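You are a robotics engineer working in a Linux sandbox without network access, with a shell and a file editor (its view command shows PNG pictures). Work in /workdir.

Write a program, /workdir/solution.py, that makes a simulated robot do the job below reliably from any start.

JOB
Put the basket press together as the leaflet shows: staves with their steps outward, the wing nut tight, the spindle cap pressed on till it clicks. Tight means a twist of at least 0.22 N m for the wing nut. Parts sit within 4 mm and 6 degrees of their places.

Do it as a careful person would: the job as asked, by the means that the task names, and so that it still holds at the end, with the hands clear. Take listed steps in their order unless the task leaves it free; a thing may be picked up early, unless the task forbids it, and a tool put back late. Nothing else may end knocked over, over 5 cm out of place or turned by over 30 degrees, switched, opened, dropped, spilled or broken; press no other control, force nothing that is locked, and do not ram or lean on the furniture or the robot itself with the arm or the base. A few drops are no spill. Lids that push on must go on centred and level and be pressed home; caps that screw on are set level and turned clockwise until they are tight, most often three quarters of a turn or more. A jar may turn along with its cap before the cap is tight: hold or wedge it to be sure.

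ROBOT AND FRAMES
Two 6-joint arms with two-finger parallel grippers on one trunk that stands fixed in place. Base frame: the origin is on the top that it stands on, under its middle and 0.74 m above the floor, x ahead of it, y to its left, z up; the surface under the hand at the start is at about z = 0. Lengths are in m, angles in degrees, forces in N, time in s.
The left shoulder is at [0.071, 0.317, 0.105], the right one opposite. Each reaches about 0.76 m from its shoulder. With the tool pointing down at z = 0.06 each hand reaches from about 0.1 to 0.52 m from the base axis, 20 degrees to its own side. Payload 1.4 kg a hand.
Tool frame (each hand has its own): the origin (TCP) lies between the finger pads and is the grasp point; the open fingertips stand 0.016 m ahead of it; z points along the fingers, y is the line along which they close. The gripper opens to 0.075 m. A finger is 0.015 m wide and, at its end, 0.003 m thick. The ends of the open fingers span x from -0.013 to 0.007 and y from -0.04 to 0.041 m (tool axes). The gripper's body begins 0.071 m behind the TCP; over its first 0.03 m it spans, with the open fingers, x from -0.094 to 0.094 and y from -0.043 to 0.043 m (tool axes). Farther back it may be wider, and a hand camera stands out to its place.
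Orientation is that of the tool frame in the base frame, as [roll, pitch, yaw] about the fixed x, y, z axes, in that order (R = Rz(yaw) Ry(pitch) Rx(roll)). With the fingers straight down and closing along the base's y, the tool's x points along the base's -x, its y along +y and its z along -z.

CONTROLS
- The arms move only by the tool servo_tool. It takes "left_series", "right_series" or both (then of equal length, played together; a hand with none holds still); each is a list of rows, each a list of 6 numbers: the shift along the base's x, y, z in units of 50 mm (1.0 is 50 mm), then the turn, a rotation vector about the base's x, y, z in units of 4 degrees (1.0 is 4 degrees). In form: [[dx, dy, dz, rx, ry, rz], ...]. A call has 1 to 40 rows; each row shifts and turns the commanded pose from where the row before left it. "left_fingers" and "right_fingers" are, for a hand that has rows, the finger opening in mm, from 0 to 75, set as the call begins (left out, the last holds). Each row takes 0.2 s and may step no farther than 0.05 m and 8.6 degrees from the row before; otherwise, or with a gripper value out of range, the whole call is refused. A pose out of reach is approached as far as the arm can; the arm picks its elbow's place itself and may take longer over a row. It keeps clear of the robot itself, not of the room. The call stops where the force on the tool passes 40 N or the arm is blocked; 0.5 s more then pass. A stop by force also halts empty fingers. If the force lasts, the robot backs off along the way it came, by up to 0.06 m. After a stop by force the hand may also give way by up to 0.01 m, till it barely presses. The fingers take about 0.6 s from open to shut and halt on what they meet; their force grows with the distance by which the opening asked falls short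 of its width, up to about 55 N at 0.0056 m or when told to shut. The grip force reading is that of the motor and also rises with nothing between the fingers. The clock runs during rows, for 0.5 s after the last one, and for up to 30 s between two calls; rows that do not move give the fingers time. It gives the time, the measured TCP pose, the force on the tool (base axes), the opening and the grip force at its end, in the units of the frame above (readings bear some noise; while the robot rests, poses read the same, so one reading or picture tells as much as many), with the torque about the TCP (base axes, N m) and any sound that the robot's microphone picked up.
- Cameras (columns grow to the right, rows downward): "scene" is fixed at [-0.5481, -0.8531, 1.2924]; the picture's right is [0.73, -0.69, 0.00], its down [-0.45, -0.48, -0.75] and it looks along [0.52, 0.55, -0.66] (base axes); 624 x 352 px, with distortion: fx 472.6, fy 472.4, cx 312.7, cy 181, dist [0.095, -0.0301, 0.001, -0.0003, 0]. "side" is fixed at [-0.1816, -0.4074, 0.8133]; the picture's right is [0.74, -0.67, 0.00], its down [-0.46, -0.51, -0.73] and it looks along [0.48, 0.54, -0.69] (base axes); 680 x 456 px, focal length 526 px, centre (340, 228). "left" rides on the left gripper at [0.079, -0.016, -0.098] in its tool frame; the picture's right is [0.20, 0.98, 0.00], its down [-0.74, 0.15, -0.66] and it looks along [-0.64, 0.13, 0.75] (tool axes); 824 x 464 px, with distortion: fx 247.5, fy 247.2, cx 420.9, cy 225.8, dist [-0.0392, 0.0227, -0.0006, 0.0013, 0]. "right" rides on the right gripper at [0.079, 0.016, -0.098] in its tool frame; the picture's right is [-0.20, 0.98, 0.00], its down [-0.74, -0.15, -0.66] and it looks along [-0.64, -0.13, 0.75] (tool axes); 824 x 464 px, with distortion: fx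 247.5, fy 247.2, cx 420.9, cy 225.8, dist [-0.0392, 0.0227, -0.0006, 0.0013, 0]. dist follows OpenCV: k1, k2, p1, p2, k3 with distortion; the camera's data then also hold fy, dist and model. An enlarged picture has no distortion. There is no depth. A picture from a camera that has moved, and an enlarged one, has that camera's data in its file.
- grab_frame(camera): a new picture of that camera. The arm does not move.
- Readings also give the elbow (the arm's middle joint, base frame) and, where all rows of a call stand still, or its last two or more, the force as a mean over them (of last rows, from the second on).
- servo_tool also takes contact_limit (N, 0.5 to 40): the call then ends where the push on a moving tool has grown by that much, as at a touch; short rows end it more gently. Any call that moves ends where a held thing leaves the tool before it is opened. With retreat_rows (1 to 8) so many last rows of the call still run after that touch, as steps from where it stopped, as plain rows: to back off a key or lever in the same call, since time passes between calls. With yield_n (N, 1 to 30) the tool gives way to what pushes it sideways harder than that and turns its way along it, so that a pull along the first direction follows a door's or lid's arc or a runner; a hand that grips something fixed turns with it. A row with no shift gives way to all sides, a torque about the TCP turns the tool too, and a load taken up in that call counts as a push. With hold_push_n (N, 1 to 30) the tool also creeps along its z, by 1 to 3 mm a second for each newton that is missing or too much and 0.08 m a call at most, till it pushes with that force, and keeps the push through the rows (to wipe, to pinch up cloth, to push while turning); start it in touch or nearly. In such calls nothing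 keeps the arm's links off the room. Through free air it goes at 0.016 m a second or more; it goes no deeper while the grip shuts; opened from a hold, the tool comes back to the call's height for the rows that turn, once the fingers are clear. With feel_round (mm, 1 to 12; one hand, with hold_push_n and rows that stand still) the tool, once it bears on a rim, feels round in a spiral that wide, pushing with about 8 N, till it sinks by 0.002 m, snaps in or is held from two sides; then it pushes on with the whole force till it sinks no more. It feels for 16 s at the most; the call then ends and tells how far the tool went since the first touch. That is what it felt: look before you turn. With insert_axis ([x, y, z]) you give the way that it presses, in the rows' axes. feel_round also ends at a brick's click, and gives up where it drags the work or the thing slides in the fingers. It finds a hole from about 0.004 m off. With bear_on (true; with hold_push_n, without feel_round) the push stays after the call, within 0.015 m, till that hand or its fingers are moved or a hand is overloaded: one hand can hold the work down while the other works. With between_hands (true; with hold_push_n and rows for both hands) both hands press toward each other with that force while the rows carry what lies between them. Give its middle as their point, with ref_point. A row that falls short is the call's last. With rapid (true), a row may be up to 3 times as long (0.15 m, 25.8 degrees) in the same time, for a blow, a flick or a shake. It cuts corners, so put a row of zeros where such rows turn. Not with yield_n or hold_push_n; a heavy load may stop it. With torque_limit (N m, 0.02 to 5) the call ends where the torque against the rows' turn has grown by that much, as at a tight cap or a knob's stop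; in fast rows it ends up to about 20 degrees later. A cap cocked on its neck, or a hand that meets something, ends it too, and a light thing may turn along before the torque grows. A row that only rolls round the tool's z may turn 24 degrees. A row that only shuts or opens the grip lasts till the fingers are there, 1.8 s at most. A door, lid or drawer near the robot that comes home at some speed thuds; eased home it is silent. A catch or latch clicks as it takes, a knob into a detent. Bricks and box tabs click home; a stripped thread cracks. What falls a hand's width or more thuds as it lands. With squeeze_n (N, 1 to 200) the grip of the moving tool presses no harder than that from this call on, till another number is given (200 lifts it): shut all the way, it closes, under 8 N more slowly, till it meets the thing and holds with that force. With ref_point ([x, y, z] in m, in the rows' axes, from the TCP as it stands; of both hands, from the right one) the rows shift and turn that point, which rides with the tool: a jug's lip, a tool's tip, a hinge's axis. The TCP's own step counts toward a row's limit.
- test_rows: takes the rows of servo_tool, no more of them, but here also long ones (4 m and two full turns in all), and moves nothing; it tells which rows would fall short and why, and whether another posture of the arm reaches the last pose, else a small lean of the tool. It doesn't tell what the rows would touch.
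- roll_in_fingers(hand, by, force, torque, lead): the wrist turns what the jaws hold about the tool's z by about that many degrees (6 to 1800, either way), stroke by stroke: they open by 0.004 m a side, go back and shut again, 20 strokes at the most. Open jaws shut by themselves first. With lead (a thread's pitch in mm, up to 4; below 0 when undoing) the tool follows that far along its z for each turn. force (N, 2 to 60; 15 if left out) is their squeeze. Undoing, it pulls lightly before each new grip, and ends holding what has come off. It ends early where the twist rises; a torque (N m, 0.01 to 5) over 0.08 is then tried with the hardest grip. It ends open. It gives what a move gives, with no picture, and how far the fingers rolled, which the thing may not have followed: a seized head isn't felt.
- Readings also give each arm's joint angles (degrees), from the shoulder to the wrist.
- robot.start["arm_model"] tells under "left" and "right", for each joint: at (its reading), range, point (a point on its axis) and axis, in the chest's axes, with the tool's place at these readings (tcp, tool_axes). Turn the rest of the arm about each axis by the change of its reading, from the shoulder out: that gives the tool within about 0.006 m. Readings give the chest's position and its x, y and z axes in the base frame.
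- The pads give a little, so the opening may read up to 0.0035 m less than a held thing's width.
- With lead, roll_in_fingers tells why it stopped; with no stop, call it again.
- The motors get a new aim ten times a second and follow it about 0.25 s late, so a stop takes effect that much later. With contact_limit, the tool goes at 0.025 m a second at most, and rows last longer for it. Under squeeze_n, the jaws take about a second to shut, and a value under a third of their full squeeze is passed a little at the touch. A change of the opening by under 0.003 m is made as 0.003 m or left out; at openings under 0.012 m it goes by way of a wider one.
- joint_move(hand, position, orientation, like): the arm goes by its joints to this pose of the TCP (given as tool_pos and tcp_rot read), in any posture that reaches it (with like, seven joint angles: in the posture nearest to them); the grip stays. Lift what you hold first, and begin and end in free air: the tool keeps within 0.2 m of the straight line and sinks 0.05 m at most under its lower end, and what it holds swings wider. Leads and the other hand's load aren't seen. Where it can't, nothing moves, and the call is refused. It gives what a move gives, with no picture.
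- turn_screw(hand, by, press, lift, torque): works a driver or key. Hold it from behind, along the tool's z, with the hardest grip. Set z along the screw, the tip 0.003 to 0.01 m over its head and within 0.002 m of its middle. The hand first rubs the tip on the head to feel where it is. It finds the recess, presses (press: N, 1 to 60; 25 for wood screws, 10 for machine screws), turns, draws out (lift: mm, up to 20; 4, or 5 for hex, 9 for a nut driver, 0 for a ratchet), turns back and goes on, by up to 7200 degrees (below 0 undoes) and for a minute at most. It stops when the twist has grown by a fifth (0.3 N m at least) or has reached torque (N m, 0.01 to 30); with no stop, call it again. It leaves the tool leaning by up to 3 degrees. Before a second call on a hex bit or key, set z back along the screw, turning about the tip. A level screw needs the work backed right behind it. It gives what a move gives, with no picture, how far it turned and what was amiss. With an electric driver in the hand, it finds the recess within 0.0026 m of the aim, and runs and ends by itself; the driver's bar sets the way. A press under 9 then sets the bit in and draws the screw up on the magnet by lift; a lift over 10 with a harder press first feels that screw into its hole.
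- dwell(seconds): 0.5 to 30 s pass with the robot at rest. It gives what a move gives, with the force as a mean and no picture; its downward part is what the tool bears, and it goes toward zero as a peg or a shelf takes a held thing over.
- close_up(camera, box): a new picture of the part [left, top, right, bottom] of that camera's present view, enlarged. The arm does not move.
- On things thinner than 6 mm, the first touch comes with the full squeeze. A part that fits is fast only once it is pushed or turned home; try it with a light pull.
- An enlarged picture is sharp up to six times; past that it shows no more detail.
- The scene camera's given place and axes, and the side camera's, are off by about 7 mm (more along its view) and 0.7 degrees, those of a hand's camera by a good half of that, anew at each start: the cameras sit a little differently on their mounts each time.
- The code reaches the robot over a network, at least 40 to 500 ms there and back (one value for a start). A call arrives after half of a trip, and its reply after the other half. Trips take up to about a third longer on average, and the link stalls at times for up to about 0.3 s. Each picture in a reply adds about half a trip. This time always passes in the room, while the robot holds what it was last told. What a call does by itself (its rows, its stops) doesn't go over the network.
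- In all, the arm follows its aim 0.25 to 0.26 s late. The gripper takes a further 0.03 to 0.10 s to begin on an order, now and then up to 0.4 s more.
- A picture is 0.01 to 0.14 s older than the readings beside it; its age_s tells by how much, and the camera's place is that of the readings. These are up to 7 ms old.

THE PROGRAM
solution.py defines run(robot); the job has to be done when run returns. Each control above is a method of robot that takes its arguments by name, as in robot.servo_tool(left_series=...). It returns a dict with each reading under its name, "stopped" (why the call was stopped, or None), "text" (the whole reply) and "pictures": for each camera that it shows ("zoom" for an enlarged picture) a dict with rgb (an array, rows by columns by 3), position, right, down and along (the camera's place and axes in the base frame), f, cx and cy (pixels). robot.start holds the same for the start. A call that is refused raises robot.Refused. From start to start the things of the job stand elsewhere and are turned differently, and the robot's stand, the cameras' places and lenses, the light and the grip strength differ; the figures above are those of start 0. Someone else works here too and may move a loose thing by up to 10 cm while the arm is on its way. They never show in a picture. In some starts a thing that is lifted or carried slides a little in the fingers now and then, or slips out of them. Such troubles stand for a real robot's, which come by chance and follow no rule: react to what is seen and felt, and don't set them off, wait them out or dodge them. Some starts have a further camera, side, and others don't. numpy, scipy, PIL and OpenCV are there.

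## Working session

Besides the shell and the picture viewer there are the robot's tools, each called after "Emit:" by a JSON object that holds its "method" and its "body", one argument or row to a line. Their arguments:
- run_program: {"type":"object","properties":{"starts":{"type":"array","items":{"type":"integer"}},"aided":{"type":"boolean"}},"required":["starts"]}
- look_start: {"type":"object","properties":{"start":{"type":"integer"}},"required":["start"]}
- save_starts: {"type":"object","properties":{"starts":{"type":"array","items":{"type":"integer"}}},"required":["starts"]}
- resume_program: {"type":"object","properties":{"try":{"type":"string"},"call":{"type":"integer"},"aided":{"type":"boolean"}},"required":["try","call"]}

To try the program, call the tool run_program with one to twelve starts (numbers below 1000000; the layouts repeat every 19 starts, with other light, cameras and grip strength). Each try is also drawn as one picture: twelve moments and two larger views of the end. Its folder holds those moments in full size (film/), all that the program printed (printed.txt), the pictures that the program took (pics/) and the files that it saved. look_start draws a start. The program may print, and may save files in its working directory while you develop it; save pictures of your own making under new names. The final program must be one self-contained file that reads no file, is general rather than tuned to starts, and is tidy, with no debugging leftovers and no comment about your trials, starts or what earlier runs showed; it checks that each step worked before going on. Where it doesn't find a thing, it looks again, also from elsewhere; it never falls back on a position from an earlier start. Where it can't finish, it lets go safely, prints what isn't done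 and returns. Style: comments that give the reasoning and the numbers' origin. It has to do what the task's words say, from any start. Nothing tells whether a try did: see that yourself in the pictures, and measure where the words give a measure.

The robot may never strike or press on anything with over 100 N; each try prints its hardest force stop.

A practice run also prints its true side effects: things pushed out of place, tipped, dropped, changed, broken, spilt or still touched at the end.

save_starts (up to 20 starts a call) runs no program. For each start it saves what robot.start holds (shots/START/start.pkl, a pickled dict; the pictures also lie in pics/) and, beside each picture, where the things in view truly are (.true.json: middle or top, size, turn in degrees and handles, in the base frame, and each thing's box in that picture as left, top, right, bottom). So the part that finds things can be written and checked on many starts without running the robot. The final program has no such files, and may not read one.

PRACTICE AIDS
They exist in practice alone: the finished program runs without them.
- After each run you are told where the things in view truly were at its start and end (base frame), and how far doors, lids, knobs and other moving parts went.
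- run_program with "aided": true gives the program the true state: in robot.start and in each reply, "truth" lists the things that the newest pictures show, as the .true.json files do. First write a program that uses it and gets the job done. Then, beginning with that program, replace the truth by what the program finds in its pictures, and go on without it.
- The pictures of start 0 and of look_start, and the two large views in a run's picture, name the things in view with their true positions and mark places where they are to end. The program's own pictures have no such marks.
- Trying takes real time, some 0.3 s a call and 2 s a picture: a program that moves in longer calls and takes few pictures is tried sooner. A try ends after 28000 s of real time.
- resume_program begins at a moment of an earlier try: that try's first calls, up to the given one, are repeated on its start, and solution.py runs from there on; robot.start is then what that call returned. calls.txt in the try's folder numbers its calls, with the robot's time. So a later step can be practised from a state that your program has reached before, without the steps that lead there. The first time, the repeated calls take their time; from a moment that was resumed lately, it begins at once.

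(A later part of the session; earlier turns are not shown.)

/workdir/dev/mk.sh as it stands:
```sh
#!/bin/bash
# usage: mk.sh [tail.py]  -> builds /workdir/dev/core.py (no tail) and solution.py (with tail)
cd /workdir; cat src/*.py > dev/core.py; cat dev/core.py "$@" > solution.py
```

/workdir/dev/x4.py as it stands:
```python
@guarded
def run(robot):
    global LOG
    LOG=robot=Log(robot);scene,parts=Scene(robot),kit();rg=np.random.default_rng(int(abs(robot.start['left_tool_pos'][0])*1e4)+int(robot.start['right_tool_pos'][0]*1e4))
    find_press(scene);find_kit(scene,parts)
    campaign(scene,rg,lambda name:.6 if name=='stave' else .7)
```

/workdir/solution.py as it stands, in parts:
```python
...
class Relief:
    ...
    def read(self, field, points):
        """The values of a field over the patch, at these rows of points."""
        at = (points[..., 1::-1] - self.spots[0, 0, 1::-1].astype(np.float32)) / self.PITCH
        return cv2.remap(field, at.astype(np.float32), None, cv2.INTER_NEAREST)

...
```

```bash
cd /workdir; cat src/g_handle.py src/h_fasten.py src/i_job.py
```

```text
# ---------------------------------------------------------------------------
# Picking up and setting down.
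# ---------------------------------------------------------------------------

# Shut on nothing the fingers read 0, and on a hoop's band, the thinnest thing, 2.7 mm.
EMPTY = 1.0 * MM


def nearest_turn(part, T, like):
    """Of the poses that look the same as T, the one whose heading is nearest to that of like."""
    angle = yaw_of(inverse(T) @ like)
    return T @ rot_z(angle - wrap(angle, part.period) if part.period else angle)


def take_hold(scene, plan):
    """Close the fingers on a resting part by the planned grip. Gives the tool's pose."""
    arm, part, grip = plan.arm, plan.part, plan.grip
    opening, part.last = min(grip.width + 0.016, 0.075), part.middle()
    scene.park(scene.other(arm))
    if abs(arm.opening - opening) > 3 * MM:
        arm.grip(opening)
    way = scene.way_out(arm, plan.source @ grip.T, 0.008)
    # This posture counts as one that failed until the fingers are about the part.
    scene.shunned.append((arm, arm.solve(way[0])[0]))
    scene.travel(arm, arm.solve(way[-1])[0])
    if not inspect(scene, arm, part, any_turn=True):
        part.T = None
        raise Trouble(f"the {part.name} is not where it was")
    seen = nearest_turn(part, part.T, plan.source)
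    if np.linalg.norm(gap(plan.source, seen)[3:]) > 15 * DEG:
        scene.shunned.pop()
        raise Trouble(f"the {part.name} has been turned")
    goal = (seen if tilt_of(seen) > ASKEW else upright(seen)) @ grip.T
    way = [goal @ inverse(way[0]) @ T for T in way[::-1]]
    if arm.room(arm.solve(way)).min() < -2 or not arm.allows(arm.solve(way)):
        raise Trouble(f"the {arm.hand} arm cannot get down to the {part.name}")
    arm.settle(way[-3], 1.5 * MM, arm.line(way[0]) + way[1:-2])
    stopped = arm.settle(goal, 1.2 * MM, way[-2:])
    short = arm.T[2, 3] - goal[2, 3]
    if stopped and MM < short < 6 * MM:
        # The fingertips have met the table a little early; pressing on it pushes them aside.
        goal = shift(z=short + 0.7 * MM) @ goal
        stopped = arm.settle(goal, 1.5 * MM)
    if not stopped:
        scene.shunned.pop()
        arm.grip(0)
    print("  gripped", part.name, round(arm.opening / MM, 1), show(gap(goal, arm.T)))
    # The pads give, so the opening reads up to 3.5 mm less than the width.
    if stopped or not max(grip.width - 4 * MM, EMPTY) < arm.opening < grip.width + 3 * MM:
        part.T = None
        arm.grip(opening)
        arm.follow(way[::-1])
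        raise Trouble(f"the fingers did not close on the {part.name}: {stopped or 'the width is wrong'}")
    part.T, part.gripped = None, inverse(grip.T)
    arm.held = (part, part.gripped)
    return goal


def lift(scene, arm, T):
    """Raise the load from tool pose T into the open; off the spindle it goes straight up."""
    part, held = arm.held
    if part.name == "stave" and ASKEW < tilt_of(T @ held) < 25:
        # Leaning in its slot, a stave is wedged and would take the rack along.
        T = about(apply(T @ held, (0, 0, 5 * MM)), np.cross((T @ held)[:3, 2], UP)) @ T
        arm.follow(arm.line(T) + [T] * 6, 1.5)
    straight = part.entry + 5 * MM - (T @ held)[2, 3] if on_press(scene, T @ held) else 0
    # What has rolled under something is drawn out sideways.
    low, high = scene.clearance(arm, arm.solve([T, shift(z=0.02) @ T]))
    way = scene.way_out(arm, T, max(straight, 3 * MM if high < min(low, 0) - 2 * MM else 0.02))
    stopped = arm.settle(way[-1], 0.012, way)
    if stopped:
        raise Trouble(f"the {part.name} does not lift: {stopped}")


def look_at_load(scene, arm, also=np.zeros((0, 3))):
    """Find how the part sits in the fingers, from a close-up that also takes in these points."""
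    part, held = arm.held
    picture = arm.picture(np.vstack([part.outline(arm.T @ held), also]), 0.012)
    pads = shift(z=8 * MM)

    def fitted(spread, starts):
        load, rest = Link(pads, spread), Link(inverse(pads) @ part.gripped)
        view = scene.view(arm, picture, None, [Item(part.shape, Link(arm.T), load, rest)])
        fit = best_fit([view], load, [T @ inverse(rest.T) for T in starts], (1.5, 1, 0.5, 0.25))
        return fit.score(), load.T @ rest.T

    # Seen end on, a part fits many poses about equally well, so it counts as sitting much as it
    # was gripped unless the picture clearly shows that it slid or swung in the plane of the pads.
    score, T = fitted((1, 0.7, 1, 0.5, 0.7, 0.5), [part.gripped, held])
    view = scene.view(arm, picture)
    slides = grid((-0.018, 0.018), (-0.018, 0.018), MM)[..., (0, 2, 1)]
    swings = [about(pads[:3, 3], (0, angle * DEG, 0)) @ held for angle in np.arange(-12, 13, 1.5)]
    maps = edge_maps(view, 0.7 * view.scale(part.middle(arm.T @ held)))
    scores = np.array([sweep(view, maps, part.shape, arm.T @ swung, slides.reshape(-1, 3) @ arm.T[:3, :3].T)
                       for swung in swings]).reshape(len(swings), *slides.shape[:2])
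    slid_score, slid = fitted((8, 1, 8, 1, 8, 1), [T] + [shift(*slides[i, j]) @ swings[scores[:, i, j].argmax()]
                                                         for i, j in peaks(scores.max(0), 3, 3)])
    print("  load", round(score, 2), show(gap(pads, T @ inverse(part.gripped) @ pads)), round(slid_score, 2), show(gap(pads, slid @ inverse(part.gripped) @ pads)))
    if slid_score > score + 0.05:
        score, T, part.gripped = slid_score, slid, slid
    # True fits score 0.45 to 0.8.
    if score < 0.38:
        raise Trouble(f"the {part.name} cannot be made out in the fingers")
    arm.held = (part, T)
    return picture


def look_at_base(scene, arm, base, close_up):
    """The change that takes true poses to those that the arm's model needs hereabouts, from how
    the press or the rack shows. Where the close-up has too little of it, a wider picture is taken."""
    part, held = arm.held
    for wide in (False, True):
        hand = Link(arm.T, (1.5, 1.5, 2, 0.6, 0.6, 0.4))
        items = [Item(part.shape, hand, Link(held), fitted=False, margin=MM), Item(base.shape, Link(base.T))]
        view = scene.view(arm, arm.picture(base.outline()) if wide else close_up, hand, items, [base])
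        offsets = grid((-0.006, 0.006), (-0.006, 0.006), 0.75 * MM) @ chain_pose(view.chain)[:3, :3].T
        maps = edge_maps(view, 0.6 * view.scale(base.middle()))
        scores = sweep(view, maps, base.shape, base.T, offsets.reshape(-1, 3))
        starts = [shift(*-offsets[i, j]) @ arm.T for i, j in peaks(scores.reshape(offsets.shape[:2]), 2, 3)]
        fit = best_fit([view], hand, [arm.T] + starts)
        print("  base", round(fit.score(), 2), round(fit.seen()), show(hand.offset()))
        if fit.score() > 0.4 and fit.seen() > 30:
            return arm.T @ inverse(hand.T)
    return np.eye(4)


def line_up(scene, arm, base, target):
    """Hold the part at the target pose, looking and correcting in turn. Gives the tool's pose for it."""
    part = arm.held[0]
    below = apply(target, [(x, y, -0.025) for x in (-0.02, 0.02) for y in (-0.02, 0.02)])
    for _ in range(5):
        change = look_at_base(scene, arm, base, look_at_load(scene, arm, below))
        now = inverse(change) @ arm.T @ arm.held[1]
        goal = change @ nearest_turn(part, target, now) @ inverse(arm.held[1])
        error = gap(now, nearest_turn(part, target, now))
        print("  error", show(error))
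        if np.linalg.norm(error[:2]) < part.play and abs(error[2]) < 2 * MM and np.linalg.norm(error[3:]) < DEG:
            return goal
        way = scene.way_out(arm, goal)[::-1] if np.linalg.norm(error[:3]) > 0.012 else [goal]
        arm.settle(goal, 1.2 * MM, arm.line(way[0]) + way[1:])
    if np.linalg.norm(error[:3] * (1, 1, 0.4)) + 0.06 * np.linalg.norm(error[3:]) > 5 * MM:
        raise Trouble(f"the {part.name} cannot be lined up")
    return goal


def foot_height(arm):
    return (arm.T @ arm.held[1])[2, 3]


def guided(arm):
    """Whether the load is so far down the spindle that it has nothing left to catch on."""
    part, held = arm.held
    return "plate" in part.name and 0.03 < foot_height(arm) < THREAD_TOP * MM - 0.016


def dab(arm, T, rings):
    """Lift a part that has caught at pose T and set it on again, ever farther around, till it sinks.

    Gives the shift at which it did, or None. Dragged sideways, it would stick and swing in the fingers.
    """
    caught = foot_height(arm)
    for radius, count in ((0, 1), (1.3 * MM, 6), (2.6 * MM, 9), (3.9 * MM, 12))[:rings + 1]:
        for angle in np.arange(count) * 2 * math.pi / count:
            aside = shift(radius * math.cos(angle), radius * math.sin(angle))
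            poses = [shift(z=h * MM) @ aside @ T for h in (3, 3, 3, 3, 2, 1, 0, 0, 0, 0, 0)]
            arm.press(poses, (0, 0, 0, 0, 0, 0, 1, 2, 3, 3, 3), np.r_[np.ones(10) * 1.2, 0])
            print("  dab", aside[:2, 3] / MM, show(gap(T @ arm.held[1], arm.T @ arm.held[1])), arm.force)
            if caught - foot_height(arm) > 2.2 * MM:
                return aside
    return None


def lower(arm, top, depth, push):
    """Go down from pose top, shaking so that nothing sticks. Tells how much of the depth is left."""
    done, usual_lag, start = 0.0, 0.0, (top @ arm.held[1])[2, 3]
    while done < depth + push + usual_lag - 0.5 * MM:
        # The command never gets far ahead, so a part that catches is pressed with a few newtons only.
        depths = np.minimum(done + np.minimum(np.arange(1, 8), 4) * 2 * MM, depth + push + usual_lag)
        if arm.follow([shift(z=-d) @ top for d in depths], np.r_[np.ones(6) * 1.2, 0]):
            break
        done, sunk = depths[-1], start - foot_height(arm)
        print("  down", round(done / MM, 1), show(gap(shift(z=-done) @ top @ arm.held[1], arm.T @ arm.held[1])), arm.force)
        if sunk > depth - 3.5 * MM:
            continue
        # A bore that rubs on the spindle makes the hand lag more.
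        if done - sunk < usual_lag + (6 if guided(arm) else 3) * MM:
            usual_lag = (usual_lag + done - sunk) / 2
            continue
        aside = dab(arm, shift(z=-sunk - usual_lag) @ top, 1 if guided(arm) else 3)
        if aside is None:
            break
        top, done = aside @ top, start - foot_height(arm) + usual_lag
    sunk = start - foot_height(arm)
    # Pushing folds the wrist and slides the load along, so it is led back under where it began.
    arm.follow([shift(z=-sunk) @ top] * 7, np.r_[FADE[::2], 0])
    return depth - sunk


def release(scene, arm, part, place):
    """Let go of a part that should now be at this place, and look at it on the way up."""
    arm.held, part.T, part.last = None, place, place[:3, 3]
    arm.follow([arm.T] * 3, np.r_[1, 1, 0])
    arm.grip(arm.opening + 0.01)
    way = scene.way_out(arm, arm.T, 0.016)
    arm.follow(way[:6], 1.0)
    found = inspect(scene, arm, part, 4 * MM)
    if way[6:]:
        arm.follow(way[6:])
    if not (found or inspect(scene, arm, part, any_turn=True)):
        part.T = None
    print("  released", part.name, None if part.T is None else show(gap(place, part.T)))


def insert(scene, arm, base, seat, drop=0.0):
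    """Carry the load over its seat on the press or in the rack, and lower it to so far above it.

    Where it catches, it starts afresh from the top.
    """
    part = arm.held[0]
    height = part.entry + 3 * MM - part.seat
    way = scene.way_out(arm, shift(z=height) @ seat @ inverse(arm.held[1]))
    scene.travel(arm, arm.solve(way[-1])[0])
    for attempt in range(3):
        top = line_up(scene, arm, base, shift(z=height) @ seat)
        left = lower(arm, top, height - drop, 0 if drop else 4 * MM)
        print("  left", round(left / MM, 1))
        # A long bore can bind on the spindle in the soft wrist; let go, it slides the rest of the way.
        if left < 4 * MM or guided(arm) and left + drop < 0.04 + 0.02 * attempt:
            return
        arm.follow(arm.line(top) + [top] * 3, 1.0)
    raise Trouble(f"the {part.name} does not go down to its seat")


def set_down(scene, arm, place):
    """Put the held part down on the table, or into the rack."""
    part, above = arm.held[0], shift(z=0.02) @ place
    if part.name == "stave" and tilt_of(place) < 30:
        insert(scene, arm, scene.rack, place)
    else:
        scene.travel(arm, arm.solve(scene.way_out(arm, above @ inverse(arm.held[1]))[-1])[0])
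        with contextlib.suppress(Trouble):
            look_at_load(scene, arm)
        way = scene.way_out(arm, above @ inverse(arm.held[1]))[::-1]
        arm.settle(way[-1], 1.5 * MM, arm.line(way[0]) + way[1:])
        lower(arm, way[-1], 0.02, 2 * MM)
    release(scene, arm, part, place)


def put_aside(scene, arm):
    """Put down the part that the hand should hold, if it is still there."""
    part, held = arm.held
    arm.held, part.last = None, part.middle(arm.T @ held)
    arm.grip(0)
    if arm.opening > EMPTY:
        arm.held = (part, held)
        lift(scene, arm, arm.T)
        places = (resting_places(scene, part, True)[:, None] @ part.turns()).reshape(-1, 4, 4)
        costs = pick_strain(scene, arm, part, places @ inverse(held), arm.opening) - REGRIP * places[:, 2, 2]
        set_down(scene, arm, places[costs.argmin()])


def free_hand(scene, arm):
    """Leave the hand empty and drawn back, whatever it was doing."""
    for _ in range(2):
        with contextlib.suppress(Trouble):
            if arm.held:
                put_aside(scene, arm)
    if arm.held:
        # It cannot be carried anywhere, so it is lowered onto whatever lies below.
        arm.follow(arm.line(shift(z=-foot_height(arm)) @ arm.T), contact_limit=6)
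        arm.held = None
    if scene.clearance(arm, arm.q)[0] < 0.02:
        arm.grip(arm.opening + 0.01)
        arm.follow(scene.way_out(arm, arm.T, 0.008))
    scene.park(arm)


# ---------------------------------------------------------------------------
# The wing nut and the cap.
# ---------------------------------------------------------------------------

# The wrist cannot stand upright over the spindle, so the leaning hand circles it.
HEADINGS = np.arange(0, 360, 5)


def circling_strain(scene, arm, nut, grip, openings):
    """The strain of holding the nut by this grip, at each heading about the spindle."""
    poses = shift(*nut.T[:3, 3]) @ spins(2, HEADINGS * DEG) @ grip.T
    return np.max([strain(scene, arm, poses, (0,), opening, [nut])[:, 0] for opening in openings], axis=0)


def worst_ahead(costs, degrees):
    """For each heading, the worst cost met on turning clockwise so far."""
    return np.max([np.roll(costs, k) for k in range(degrees // 5 + 1)], axis=0)


def wind(arm, nut, degrees, step, limit):
    """Turn the gripped nut clockwise in steps, until the twist passes the limit (N m).

    Gives the degrees turned and the twists that were read.
    """
    top, done, twists = shift(z=-1.5 * MM) @ arm.T, 0, []
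    while done < degrees and not (twists and twists[-1] > limit):
        angles = np.minimum(done + step * np.array([0.5, 1, 1, 1]), degrees)
        if arm.follow([about(nut.T[:3, 3], -UP * a * DEG) @ top for a in angles], np.r_[1, 1, 1, 0]):
            raise Trouble("the hand was stopped while turning the wing nut")
        done = angles[-1]
        twists.append(arm.torque[2] + np.cross(arm.T[:3, 3] - nut.T[:3, 3], arm.force)[2])
    arm.follow([arm.T] * 3, np.r_[1, 1, 0])
    print("  wind", round(done), np.array(twists), round(arm.opening / MM, 1))
    return done, twists


def see_nut(scene, arm, nut):
    """Look how far the nut has turned and sunk. Each look begins from the spindle's axis, lest errors add up."""
    nut.T = shift(*scene.press.T[:2, 3], nut.T[2, 3]) @ rot_z(yaw_of(nut.T))
    return inspect(scene, arm, nut, 3 * MM, True)


def run_down(scene, nut):
    """Spin the nut down till it meets the collar, by quarter turns: by its hub and its wing tips in turn."""
    options = [(worst_ahead(circling_strain(scene, arm, nut, grip, (0.025, 0.075)), 110), arm, grip)
               for arm in scene.arms for grip in grips(25, (35, 40, 45), (4.5,))]
    costs, arm, grip = min(options, key=lambda option: option[0].min())
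    if costs.min() > HOPELESS:
        raise Trouble("no hand can circle the wing nut")
    last = HEADINGS[costs.argmin()] - 105
    hold = lambda heading: shift(*nut.T[:3, 3]) @ rot_z(heading) @ grip.T
    next_heading = lambda: last + 12 + (yaw_of(nut.T) - last - 12) % 90
    scene.park(scene.other(arm))
    # Wide open, the fingers pass round the wings with 9 mm to spare.
    arm.grip(0.075)
    heading, idle = next_heading(), [0.08]
    way = scene.way_out(arm, hold(heading), 0.008)[::-1]
    scene.travel(arm, arm.solve(way[0])[0])
    arm.follow(way)
    # The thread is some 10 mm long with a pitch of 1.5 mm: 27 quarter turns.
    for _ in range(36):
        if not see_nut(scene, arm, nut):
            nut.T = None
            raise Trouble("the wing nut is not seen on the spindle")
        first = heading + wrap(yaw_of(nut.T) - heading, 90)
        first = first if abs(first - heading) < 8 else next_heading()
        arm.settle(hold(first), 1.5 * MM, [hold(h) for h in np.linspace(heading, first, 1 + int(abs(first - heading) / 5))])
        arm.grip(0)
        # Wing tips slip from the pads at some 0.5 N m, so this grip ends at the first resistance.
        limit = np.median(idle) + 0.2
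        turned, twists = wind(arm, nut, first - last, 10, limit)
        arm.grip(0.075)
        nut.T, idle = nut.T @ rot_z(-turned), idle + twists
        if twists[-1] > limit:
            break
        heading = next_heading()
        arm.follow([hold(h) for h in np.linspace(last, heading, 16)])
    see_nut(scene, arm, nut)
    arm.follow(scene.way_out(arm, arm.T, 0.008))
    return np.median(idle)


def tighten(scene, nut, idle):
    """Twist the nut well past the 0.22 N m that is asked for, since the twist is only reckoned
    from the motors. Tells whether it stood that."""
    # By the hub, the wings catch on the fingers once the hand is 25 degrees ahead of the nut.
    # The wing tips serve where no arm can reach round to that, but they slip at 0.7 N m.
    ways = [(25, skew, 36 + skew, 0.55, abs(skew + 10) / 50) for skew in (-20, -10, 0, 10, 20)]
    ways.append((57.3, 90, 18, 0.42, 4))
    plans = []
    for arm in scene.arms:
        for lean in (35, 45, 55):
            for width, skew, degrees, twist, dislike in ways:
                grip = grips(width, (lean,), (3 if width < 50 else 4.5,), azimuths=(skew,))[0]
                costs = worst_ahead(circling_strain(scene, arm, nut, grip, (grip.width, grip.width + 0.016)), degrees)
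                for source in upright(nut.T) @ nut.turns():
                    cost = costs[round(yaw_of(source) / 5) % len(HEADINGS)] + dislike
                    plans.append((Plan(cost, arm, nut, grip, source, source), degrees, idle + twist))
    plan, degrees, limit = min(plans, key=lambda option: option[0].strain)
    if plan.strain > 2 * HOPELESS:
        raise Trouble("no hand can take the wing nut")
    arm = plan.arm
    nut.T, arm.held = take_hold(scene, plan) @ arm.held[1], None
    turned, twists = wind(arm, nut, degrees, 1.5, limit)
    release(scene, arm, nut, nut.T @ rot_z(-min(turned, 5)))
    return max(twists) > limit


def screw_nut(scene, nut):
    """One go at screwing the nut down. Tells whether it is tight."""
    if nut.T is None:
        find_again(scene, nut, seats_for(scene, nut)[:1])
    stood = tighten(scene, nut, run_down(scene, nut))
    print("  nut", stood, None if nut.T is None else show(gap(scene.press.T, nut.T)))
    # Down on the collar its foot is at 156 mm; a twist from higher up is a jam.
    return stood and nut.T is not None and nut.T[2, 3] < 0.161


def press_home(arm):
    """Push the held part straight down, harder and harder, till it clicks."""
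    T, force, clicked = arm.T, 0, lambda: "snap" in arm.heard or "click" in arm.heard
    # Push fits take up to 25 N; the robot stops by itself at 40.
    while not clicked() and force < 38 and arm.force[2] < 32:
        force += 3
        if arm.press([T] * 4, force, np.r_[1, 1, 1, 0]):
            break
        print("  push", force, arm.force, clicked())
    arm.press([T] * 8, np.linspace(force, 0, 8), 0)
    if not clicked():
        raise Trouble(f"the {arm.held[0].name} does not click")


# ---------------------------------------------------------------------------
# The job.
# ---------------------------------------------------------------------------

def seats_for(scene, part):
    """All poses in which a part of this kind is in its place."""
    if part.name == "stave":
        turns = spins(2, np.arange(0, 360, 45) * DEG) @ shift(SOCKET_CIRCLE * MM)
    else:
        # The leaflet shows the hoops' lugs square to the spout; all else goes on at any turn.
        turns = spins(2, np.arange(90, 450, 180 if "hoop" in part.name else 7.5) * DEG)
    return scene.press.T @ shift(z=part.seat) @ turns


def sits_at(part, seat):
    """Whether a part was seen in this seat. The spindle or socket holds it sideways to a
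    millimetre, so across the table the test only has to allow for the sighting's error."""
    error = np.abs(gap(seat, nearest_turn(part, part.T, seat)))
    return error[:2].max() < 6 * MM and error[2] < 4 * MM and error[3:].max() < 4 * DEG


def seat_next(scene, parts):
    """Make one carry toward putting these like parts in place. Tells whether all are there."""
    seats = seats_for(scene, parts[0])
    for part in parts:
        if part.T is None:
            find_again(scene, part, seats)
    is_cap = parts[0].name == "spindle cap"
    loose = [part for part in parts if not any(sits_at(part, seat) for seat in seats)
             or is_cap and not scene.clicked]
    if not loose:
        return True
    if len(parts) > 1:
        plan = plan_stave(scene, loose, [seat for seat in seats if not any(sits_at(p, seat) for p in parts)])
    else:
        plan = plan_carry(scene, parts[0], seats)
    if plan is None:
        # What lies askew is looked for afresh, and the postures that failed get another chance.
        for part in loose:
            if len(loose) == 1 or tilt_of(part.T) > 15:
                part.last, part.T = part.middle(), None
        scene.shunned = []
        raise Trouble(f"no hand can take the {parts[0].name} to its seat")
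    tell(plan)
    arm, plan.arm.heard = plan.arm, ""
    lift(scene, arm, take_hold(scene, plan))
    if not plan.final:
        set_down(scene, arm, plan.goal)
        return False
    insert(scene, arm, scene.press, plan.goal, plan.drop)
    # The grips that stand a fallen cap up do not bear the push; it is taken afresh for that.
    if is_cap and plan.grip in plan.part.grips:
        press_home(arm)
        scene.clicked = True
    release(scene, arm, plan.part, plan.goal)
    return False


def persist(scene, step, what, rounds):
    """Repeat a step till it tells that it is done. After a mishap it begins again with free hands."""
    for _ in range(rounds):
        try:
            if step(scene, what):
                return
        except Impasse:
            raise
        except Trouble as trouble:
            print("Beginning again, since", trouble)
            for arm in sorted(scene.arms, key=lambda arm: scene.clearance(arm, arm.q)[0]):
                free_hand(scene, arm)
    raise Trouble(f"it did not work in {rounds} rounds")


def steps_of(parts):
    """The leaflet's steps: what each is called, its function, what it works on, and its rounds."""
    steps = []
    for name in dict.fromkeys(part.name for part in parts):
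        alike = [part for part in parts if part.name == name]
        steps.append((f"fitting the {name}" + "s" * (len(alike) > 1), seat_next, alike, 2 * len(alike) + 12))
        if name == "wing nut":
            steps.append(("tightening the wing nut", screw_nut, alike[0], 6))
    return steps


def run(robot):
    scene, parts = Scene(robot), kit()
    steps = steps_of(parts)
    try:
        find_press(scene)
        find_kit(scene, parts)
        while steps:
            persist(scene, *steps[0][1:])
            steps.pop(0)
    except Trouble as trouble:
        print(f"Stopping, since {trouble}. Not done:", ", ".join(step[0] for step in steps))
    for arm in scene.arms:
        try:
            free_hand(scene, arm)
        except Trouble as trouble:
            print(f"The {arm.hand} hand is not drawn back, since {trouble}")
    if not steps:
        print("The press is put together.")
```

```bash
cd /workdir; cat dev/dbg.py dev/drop.py
```

```text
# ===== dev harness =====
import pickle, time, os
np.set_printoptions(precision=2, suppress=True, linewidth=170)
def show(d): return np.r_[d[:3]/MM, d[3:]/DEG]
class Log:
    def __init__(s, robot, n=0):
        s.r=robot; s.start=robot.start; s.Refused=robot.Refused; s.n=n; s.t=0
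    def __getattr__(s, name):
        if name.startswith('__'): raise AttributeError(name)
        def f(**k):
            r=getattr(s.r,name)(**k); s.n+=1; s.t=r.get('time_s',s.t); s.last=r
            if r.get('stopped'): print(f'  [{s.n}] stopped:',r['stopped'])
            for line in r['text'].split('\n'):
                if not line.startswith(('left_','right_','time_s','chest','left joints','right joints','stops so far','stopped in')) and name not in('grab_frame','close_up','test_rows') and line.strip() and 'truth' not in line: print(f'  [{s.n}] text:',line[:300])
            return r
        return f
def draw(view, fit=None):
    im=view.picture['rgb'][:,:,::-1].copy()
    for t in view.traces():
        t.search(4); t.match(max(.8,.3*t.scale()))
        for u,s in zip(t.at,t.support): cv2.circle(im,tuple(int(x) for x in u*16),12,(0,255,0) if s>.2 else(255,0,255),-1,cv2.LINE_AA,4)
    return im
NO=[0]
def snap(view,label):
    im=draw(view); cv2.putText(im,label,(5,18),0,.55,(0,255,255),2); NO[0]+=1
    cv2.imwrite(f'v{LOG.n:04d}_{NO[0]:03d}.jpg',im,[cv2.IMWRITE_JPEG_QUALITY,88])
_best=best_fit
def best_fit(views,link,starts,*a,**k):
    f=_best(views,link,starts,*a,**k)
    for v in views: snap(v,f'{LOG.n} score {f.score():.2f} seen {f.seen():.0f}')
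    return f
def truth(robot):
    th={}
    for t in robot.start['truth']: th.setdefault(t['name'],[]).append(t)
    return th
def _enc(o):
    return o
def save(scene,name):
    for a in scene.arms: a.reply=None
    import copyreg,io
    class P(pickle.Pickler):
        def persistent_id(s,o):
            if o is scene.robot: return 'robot'
            if isinstance(o,type) and globals().get(o.__name__) is o: return 'cls:'+o.__name__
    P(open(f'state_{name}_{LOG.n}.pkl','wb')).dump(scene);print('saved',name,LOG.n)
def load(path,robot):
    class U(pickle.Unpickler):
        def persistent_load(s,k): return robot if k=='robot' else globals()[k[4:]]
    return U(open(path,'rb')).load()
def seed(scene,robot):
    th={}
    for t in robot.start['truth']: th[(t['name'],tuple(t['centre']))]=t
    W=scene.press.T@shift(-.35,-.15);print('gauge',W[:2,3]/MM,yaw_of(W))
    parts=scene.parts=kit();S=[t for t in th.values() if t['name']=='beech stave'];c=np.mean([t['centre'] for t in S],0)
    for p in parts:
        if p.name=='stave':
            t=S.pop();a=t['yaw']+90;p.T=W@shift(*t['centre'][:2],.006)@rot_z(a)@shift(-4.25*MM)
        else:
            t=[t for t in th.values() if t['name']==p.name][0];p.T=W@shift(*t['centre'][:2])@rot_z(t['yaw'])
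    scene.rack=Thing('rack',rack_shape(),W@shift(*c[:2])@rot_z(a+90));scene.things+=parts+[scene.rack]
    scene.things.remove(scene.beyond);scene.floor=0
    wall=Shape();wall.prism(*([(0,y,0),(96,y,265),(190,y,0)] for y in(-350,300)));scene.things.append(Thing('leaflet',wall,shift(.55,.15)))
def lean(G): return -math.degrees(math.asin(np.clip(G[2,0],-1,1)))
def tell(p): print(f'[{LOG.n} {LOG.t:.0f}s] plan',p.part.name,p.arm.hand,'lean',round(lean(p.grip.T)),'strain',round(p.strain,1),'drop',round(p.drop/MM),'yaws',round(yaw_of(p.source)),round(yaw_of(p.goal)),'' if p.final else f'STAGE {p.goal[:3,3]/MM} tilt {tilt_of(p.goal):.0f}',f'cpu {time.process_time():.0f}')
def _tinit(s,*a):
    Exception.__init__(s,*a);print(f'  [{LOG.n}] TROUBLE',*a)
Trouble.__init__=_tinit
def keep(arm,picture): pickle.dump((arm.hand,arm.reading,arm.opening,picture),open(f'wide_{LOG.n}.pkl','wb'))
def refresh(scene):
    for t in scene.things:
        if not isinstance(t,Part): t.__init__(t.name,press_shape() if t.name=='press' else rack_shape() if t.name=='rack' else t.shape,t.T,t.period)
    for p,n in zip(scene.parts,kit()):
        T,last=p.T,getattr(p,'last',None);p.__dict__.update(n.__dict__);p.T=T;p.last=last
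    scene.__dict__.setdefault('shunned',[]);scene.__dict__.setdefault('clicked',False)
    for a in scene.arms: a.heard='';a.linkage.limits[0,2]=20*DEG
def resume(robot,path):
    global LOG
    LOG=robot=Log(robot,int(path.split('_')[-1][:-4]));scene=load('/workdir/runs/'+path,robot);refresh(scene);return scene

import traceback,sys
NOTES=[]
def _tinit(s,*a):
    Exception.__init__(s,*a);print(f'  [{LOG.n}] TROUBLE',*a);NOTES.append(f'{LOG.n}:'+str(a[0])[4:48])
Trouble.__init__=_tinit
_seat_next=seat_next
def seat_next(scene,parts):
    save(scene,parts[0].name.replace(' ',''));return _seat_next(scene,parts)
_screw=screw_nut
def screw_nut(scene,nut):
    save(scene,'screw');return _screw(scene,nut)
_kit=find_kit
def find_kit(scene,parts):
    scene.parts=parts;save(scene,'cal');_kit(scene,parts)
def finish(): print(' '*2500,f'{LOG.t:.0f}s cpu {time.process_time():.0f}',NOTES[:8])
def go_on(scene,first=0):
    for s in steps_of(scene.parts)[first:]: persist(scene,*s[1:])
    for a in scene.arms: free_hand(scene,a)
_run=run
def guarded(f):
    def run(robot):
        try: f(robot)
        except Exception as e: traceback.print_exc(file=sys.stdout);NOTES.append('EXC '+repr(e)[:80])
        finish()
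    return run
@guarded
def run(robot):
    global LOG
    LOG=Log(robot);_run(LOG)

# ===== deliberate drops (practice only) =====
DROP={'when':None,'share':0,'in':None}
_play=Arm.play
def let_go(self,path,k):
    held,self.held=self.held,None;DROP['when']=None
    print(f'  [{LOG.n}] DROP',held[0].name,DROP['in'],(self.T@held[1])[:3,3]/MM);NOTES.append(f'D{LOG.n}{held[0].name[:5]}')
    _play(self,np.vstack([path[k:k+1],path[min(k+1,len(path)-1)]]),fingers=self.opening+.01);_play(self,np.repeat(self.true_angles(self.command),4,axis=0))
    self.held=held;raise Trouble(f'the {held[0].name} slipped in the fingers')
def play(self,path,shake=0.,fingers=None,**o):
    path=np.atleast_2d(path)
    if not(self.held and DROP['when'] and DROP['when']==DROP['in']): return _play(self,path,shake,fingers,**o)
    lo,hi={'lift':(5,14),'glide':(2,len(path)-1),'line':(3,12)}[DROP['when']];k=min(int(lo+DROP['share']*(hi-lo)),len(path)-1)
    _play(self,path[:k]);let_go(self,path,k)
Arm.play=play
def within(name,f):
    def g(*a,**k):
        old,DROP['in']=DROP['in'],name
        try: return f(*a,**k)
        finally: DROP['in']=old
    return g
lift=within('lift',lift);Arm.glide=within('glide',Arm.glide);line_up=within('line',line_up)
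TRUTH={}
_pic=Arm.picture
def picture(self,*a,**k):
    p=_pic(self,*a,**k)
    for t in LOG.last.get('truth') or (): TRUTH[(t['name'],tuple(t['centre']))]=t
    return p
Arm.picture=picture
_find=find_again
def find_again(scene,part,seats):
    TRUTH.clear();W=scene.press.T@shift(-.35,-.15)
    try: _find(scene,part,seats)
    finally:
        ts=[(np.round(apply(W,t['centre'])/MM),t['tilt'],t['yaw']) for t in TRUTH.values() if t['name'].endswith(part.name) and t['centre'] and all(np.linalg.norm(apply(W,t['centre'])-o.middle())>.004 for o in scene.placed(part) if o.name==part.name)]
        print('  TRUE',ts,'FOUND',None if part.T is None else (np.round(part.middle()/MM),round(tilt_of(part.T))))
        if part.T is not None: save(scene,'found')
def campaign(scene,rg,shares,first=0):
    """run the job, dropping parts on purpose; go on past what cannot be recovered"""
    for name,step,what,rounds in steps_of(scene.parts)[first:]:
        if step is screw_nut: what.T=shift(z=-.0105)@what.T;return
        count=[0]
        def dropping(scene,what):
            armed=count[0]<=0 and rg.uniform()<shares(what[0].name)
            DROP.update(when=rg.choice(['lift','glide','line'],p=(.35,.55,.1)) if armed else None,share=rg.uniform())
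            placed=lambda:sum(p.T is not None and any(sits_at(p,S) for S in seats_for(scene,p)) for p in what);n=placed()
            try: return step(scene,what)
            finally:
                if armed and DROP['when'] is None: count[0]=1
                elif placed()>n: count[0]=0
                DROP['when']=None
        for _ in range(3):
            try: persist(scene,dropping,what,rounds+10);break
            except Trouble:
                NOTES.append('LOST '+name[12:]);print('LOST',name)
                for a in scene.arms: free_hand(scene,a)
                if len(what)==1 and 'hoop' not in name and 'drain' not in name: return
                what=[p for p in what if p.T is not None and tilt_of(p.T)<4];count[0]=0
                if len(what)<2: break
def finish(): print(' '*2500,f'{LOG.t:.0f}s cpu {time.process_time():.0f}',[n for n in NOTES if 'slipped' not in n][:24])
```

```bash
cd /workdir; dev/mk.sh dev/dbg.py dev/drop.py dev/x4.py; python -c "import ast;ast.parse(open('solution.py').read())"; grep -c "  dab" runs/041*/printed.txt; ls runs | tail -20
```

```text
runs/041_start102/printed.txt:10
runs/041_start104/printed.txt:9
runs/041_start106/printed.txt:56
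runs/041_start111/printed.txt:6
runs/041_start112/printed.txt:10
runs/041_start95/printed.txt:3
runs/041_start96/printed.txt:15
runs/041_start97/printed.txt:13
runs/041_start98/printed.txt:4
runs/041_start99/printed.txt:6
039_start19
039_start2
039_start4
039_start5
039_start6
039_start8
040_start2
041_start102
041_start104
041_start106
041_start111
041_start112
041_start95
041_start96
041_start97
041_start98
041_start99
042_start102
043_start102
044_start96
```

```bash
cd /workdir; for f in runs/041*/printed.txt; do echo "== $f"; grep -E "plan |  dab|  left" $f | awk '/plan /{p=$0;n=0} /dab/{n++} /left -?[0-9]/{if(n>0) print n, "dabs:", p, "|", $0; n=0}'; done
```

```text
== runs/041_start102/printed.txt
7 dabs: [153 314s] plan stave left lean 36 strain 0.9 drop 0 yaws 179 0  cpu 74 |   left -0.4
3 dabs: [189 410s] plan stave left lean 30 strain 0.9 drop 0 yaws -1 -135  cpu 81 |   left 0.3
== runs/041_start104/printed.txt
2 dabs: [179 454s] plan stave left lean 36 strain 0.7 drop 0 yaws 180 45  cpu 111 |   left 0.7
2 dabs: [212 548s] plan stave left lean 36 strain 0.7 drop 0 yaws 0 -135  cpu 115 |   left 0.4
2 dabs: [361 973s] plan stave left lean 36 strain 1.0 drop 0 yaws 180 90  cpu 142 |   left -0.2
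1 dabs: [427 1165s] plan wide hoop right lean 40 strain 1.0 drop 0 yaws 104 90  cpu 152 |   left 1.9
== runs/041_start106/printed.txt
5 dabs: [167 376s] plan stave left lean 36 strain 0.8 drop 0 yaws -177 45  cpu 134 |   left 0.3
1 dabs: [282 658s] plan stave left lean 20 strain 1.5 drop 0 yaws -177 -180  cpu 155 |   left 1.1
10 dabs: [336 790s] plan stave left lean 61 strain 6.3 drop 0 yaws 3 3 STAGE [472.49 482.84   4.65] tilt 1 cpu 166 |   left 0.7
4 dabs: [384 910s] plan stave left lean 36 strain 1.6 drop 0 yaws 2 -45  cpu 171 |   left -0.1
1 dabs: [452 1080s] plan stave left lean 30 strain 1.4 drop 0 yaws -178 0  cpu 182 |   left -0.0
33 dabs: [486 1169s] plan wide hoop right lean 35 strain 1.7 drop 0 yaws 69 90  cpu 187 |   left 2.9
== runs/041_start111/printed.txt
2 dabs: [163 344s] plan stave left lean 36 strain 0.7 drop 0 yaws -14 -180  cpu 90 |   left 0.2
2 dabs: [250 559s] plan stave left lean 30 strain 0.9 drop 0 yaws 166 135  cpu 105 |   left -0.7
2 dabs: [305 686s] plan stave left lean 30 strain 0.8 drop 0 yaws 166 45  cpu 114 |   left -0.2
== runs/041_start112/printed.txt
5 dabs: [185 425s] plan stave left lean 36 strain 0.8 drop 0 yaws 18 45  cpu 118 |   left 0.7
1 dabs: [276 638s] plan stave left lean 30 strain 1.0 drop 0 yaws -162 -180  cpu 133 |   left 0.6
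2 dabs: [448 1052s] plan wide hoop right lean 40 strain 1.1 drop 0 yaws 120 90  cpu 165 |   left 2.3
1 dabs: [494 1157s] plan narrow hoop right lean 40 strain 1.3 drop 0 yaws 108 90  cpu 170 |   left 2.6
== runs/041_start95/printed.txt
2 dabs: [159 338s] plan stave left lean 36 strain 0.7 drop 0 yaws -9 -90  cpu 89 |   left 0.0
1 dabs: [191 422s] plan stave left lean 36 strain 0.9 drop 0 yaws -9 -180  cpu 95 |   left 0.9
== runs/041_start96/printed.txt
1 dabs: [168 374s] plan stave left lean 36 strain 0.7 drop 0 yaws -6 -135  cpu 94 |   left 0.1
5 dabs: [249 567s] plan stave left lean -40 strain 4.7 drop 0 yaws -52 0  cpu 131 |   left 0.9
1 dabs: [280 648s] plan stave left lean 36 strain 0.7 drop 0 yaws 174 45  cpu 136 |   left 0.3
1 dabs: [311 725s] plan stave left lean 36 strain 0.9 drop 0 yaws 174 90  cpu 142 |   left -0.3
1 dabs: [341 800s] plan stave left lean 25 strain 0.9 drop 0 yaws -6 -90  cpu 146 |   left -0.1
2 dabs: [373 880s] plan stave left lean 36 strain 0.9 drop 0 yaws -6 180  cpu 151 |   left 0.6
3 dabs: [459 1094s] plan wide hoop right lean 40 strain 1.1 drop 0 yaws 69 90  cpu 163 |   left 2.0
1 dabs: [511 1219s] plan narrow hoop right lean 40 strain 1.0 drop 0 yaws 69 90  cpu 170 |   left 1.9
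== runs/041_start97/printed.txt
3 dabs: [233 505s] plan stave left lean 36 strain 0.7 drop 0 yaws -1 -90  cpu 137 |   left -0.3
1 dabs: [273 608s] plan stave left lean 36 strain 0.9 drop 0 yaws 179 0  cpu 143 |   left 0.3
2 dabs: [303 678s] plan stave left lean 36 strain 0.6 drop 0 yaws 179 90  cpu 150 |   left -0.5
1 dabs: [333 751s] plan stave left lean 30 strain 1.2 drop 0 yaws 179 135  cpu 154 |   left -0.2
3 dabs: [390 883s] plan stave left lean 20 strain 1.4 drop 0 yaws -1 45  cpu 165 |   left 0.8
1 dabs: [454 1033s] plan wide hoop right lean 40 strain 1.1 drop 0 yaws 120 90  cpu 175 |   left 2.3
1 dabs: [503 1143s] plan narrow hoop right lean 45 strain 2.3 drop 0 yaws 88 90  cpu 181 |   left 2.0
1 dabs: [541 1225s] plan press plate right lean 55 strain 0.6 drop 0 yaws -24 68  cpu 187 |   left 0.9
== runs/041_start98/printed.txt
1 dabs: [175 357s] plan stave left lean 36 strain 0.8 drop 0 yaws -166 -90  cpu 99 |   left 1.0
1 dabs: [206 435s] plan stave left lean 36 strain 0.9 drop 0 yaws -166 45  cpu 104 |   left 0.4
1 dabs: [245 536s] plan stave left lean 36 strain 0.8 drop 0 yaws -166 -180  cpu 112 |   left 0.3
1 dabs: [434 1004s] plan wide hoop right lean 40 strain 1.0 drop 0 yaws 112 90  cpu 142 |   left 1.8
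== runs/041_start99/printed.txt
2 dabs: [245 560s] plan stave left lean 36 strain 1.9 drop 0 yaws -173 90  cpu 110 |   left 0.1
2 dabs: [399 944s] plan wide hoop right lean 40 strain 1.0 drop 0 yaws 107 90  cpu 137 |   left 2.2
```

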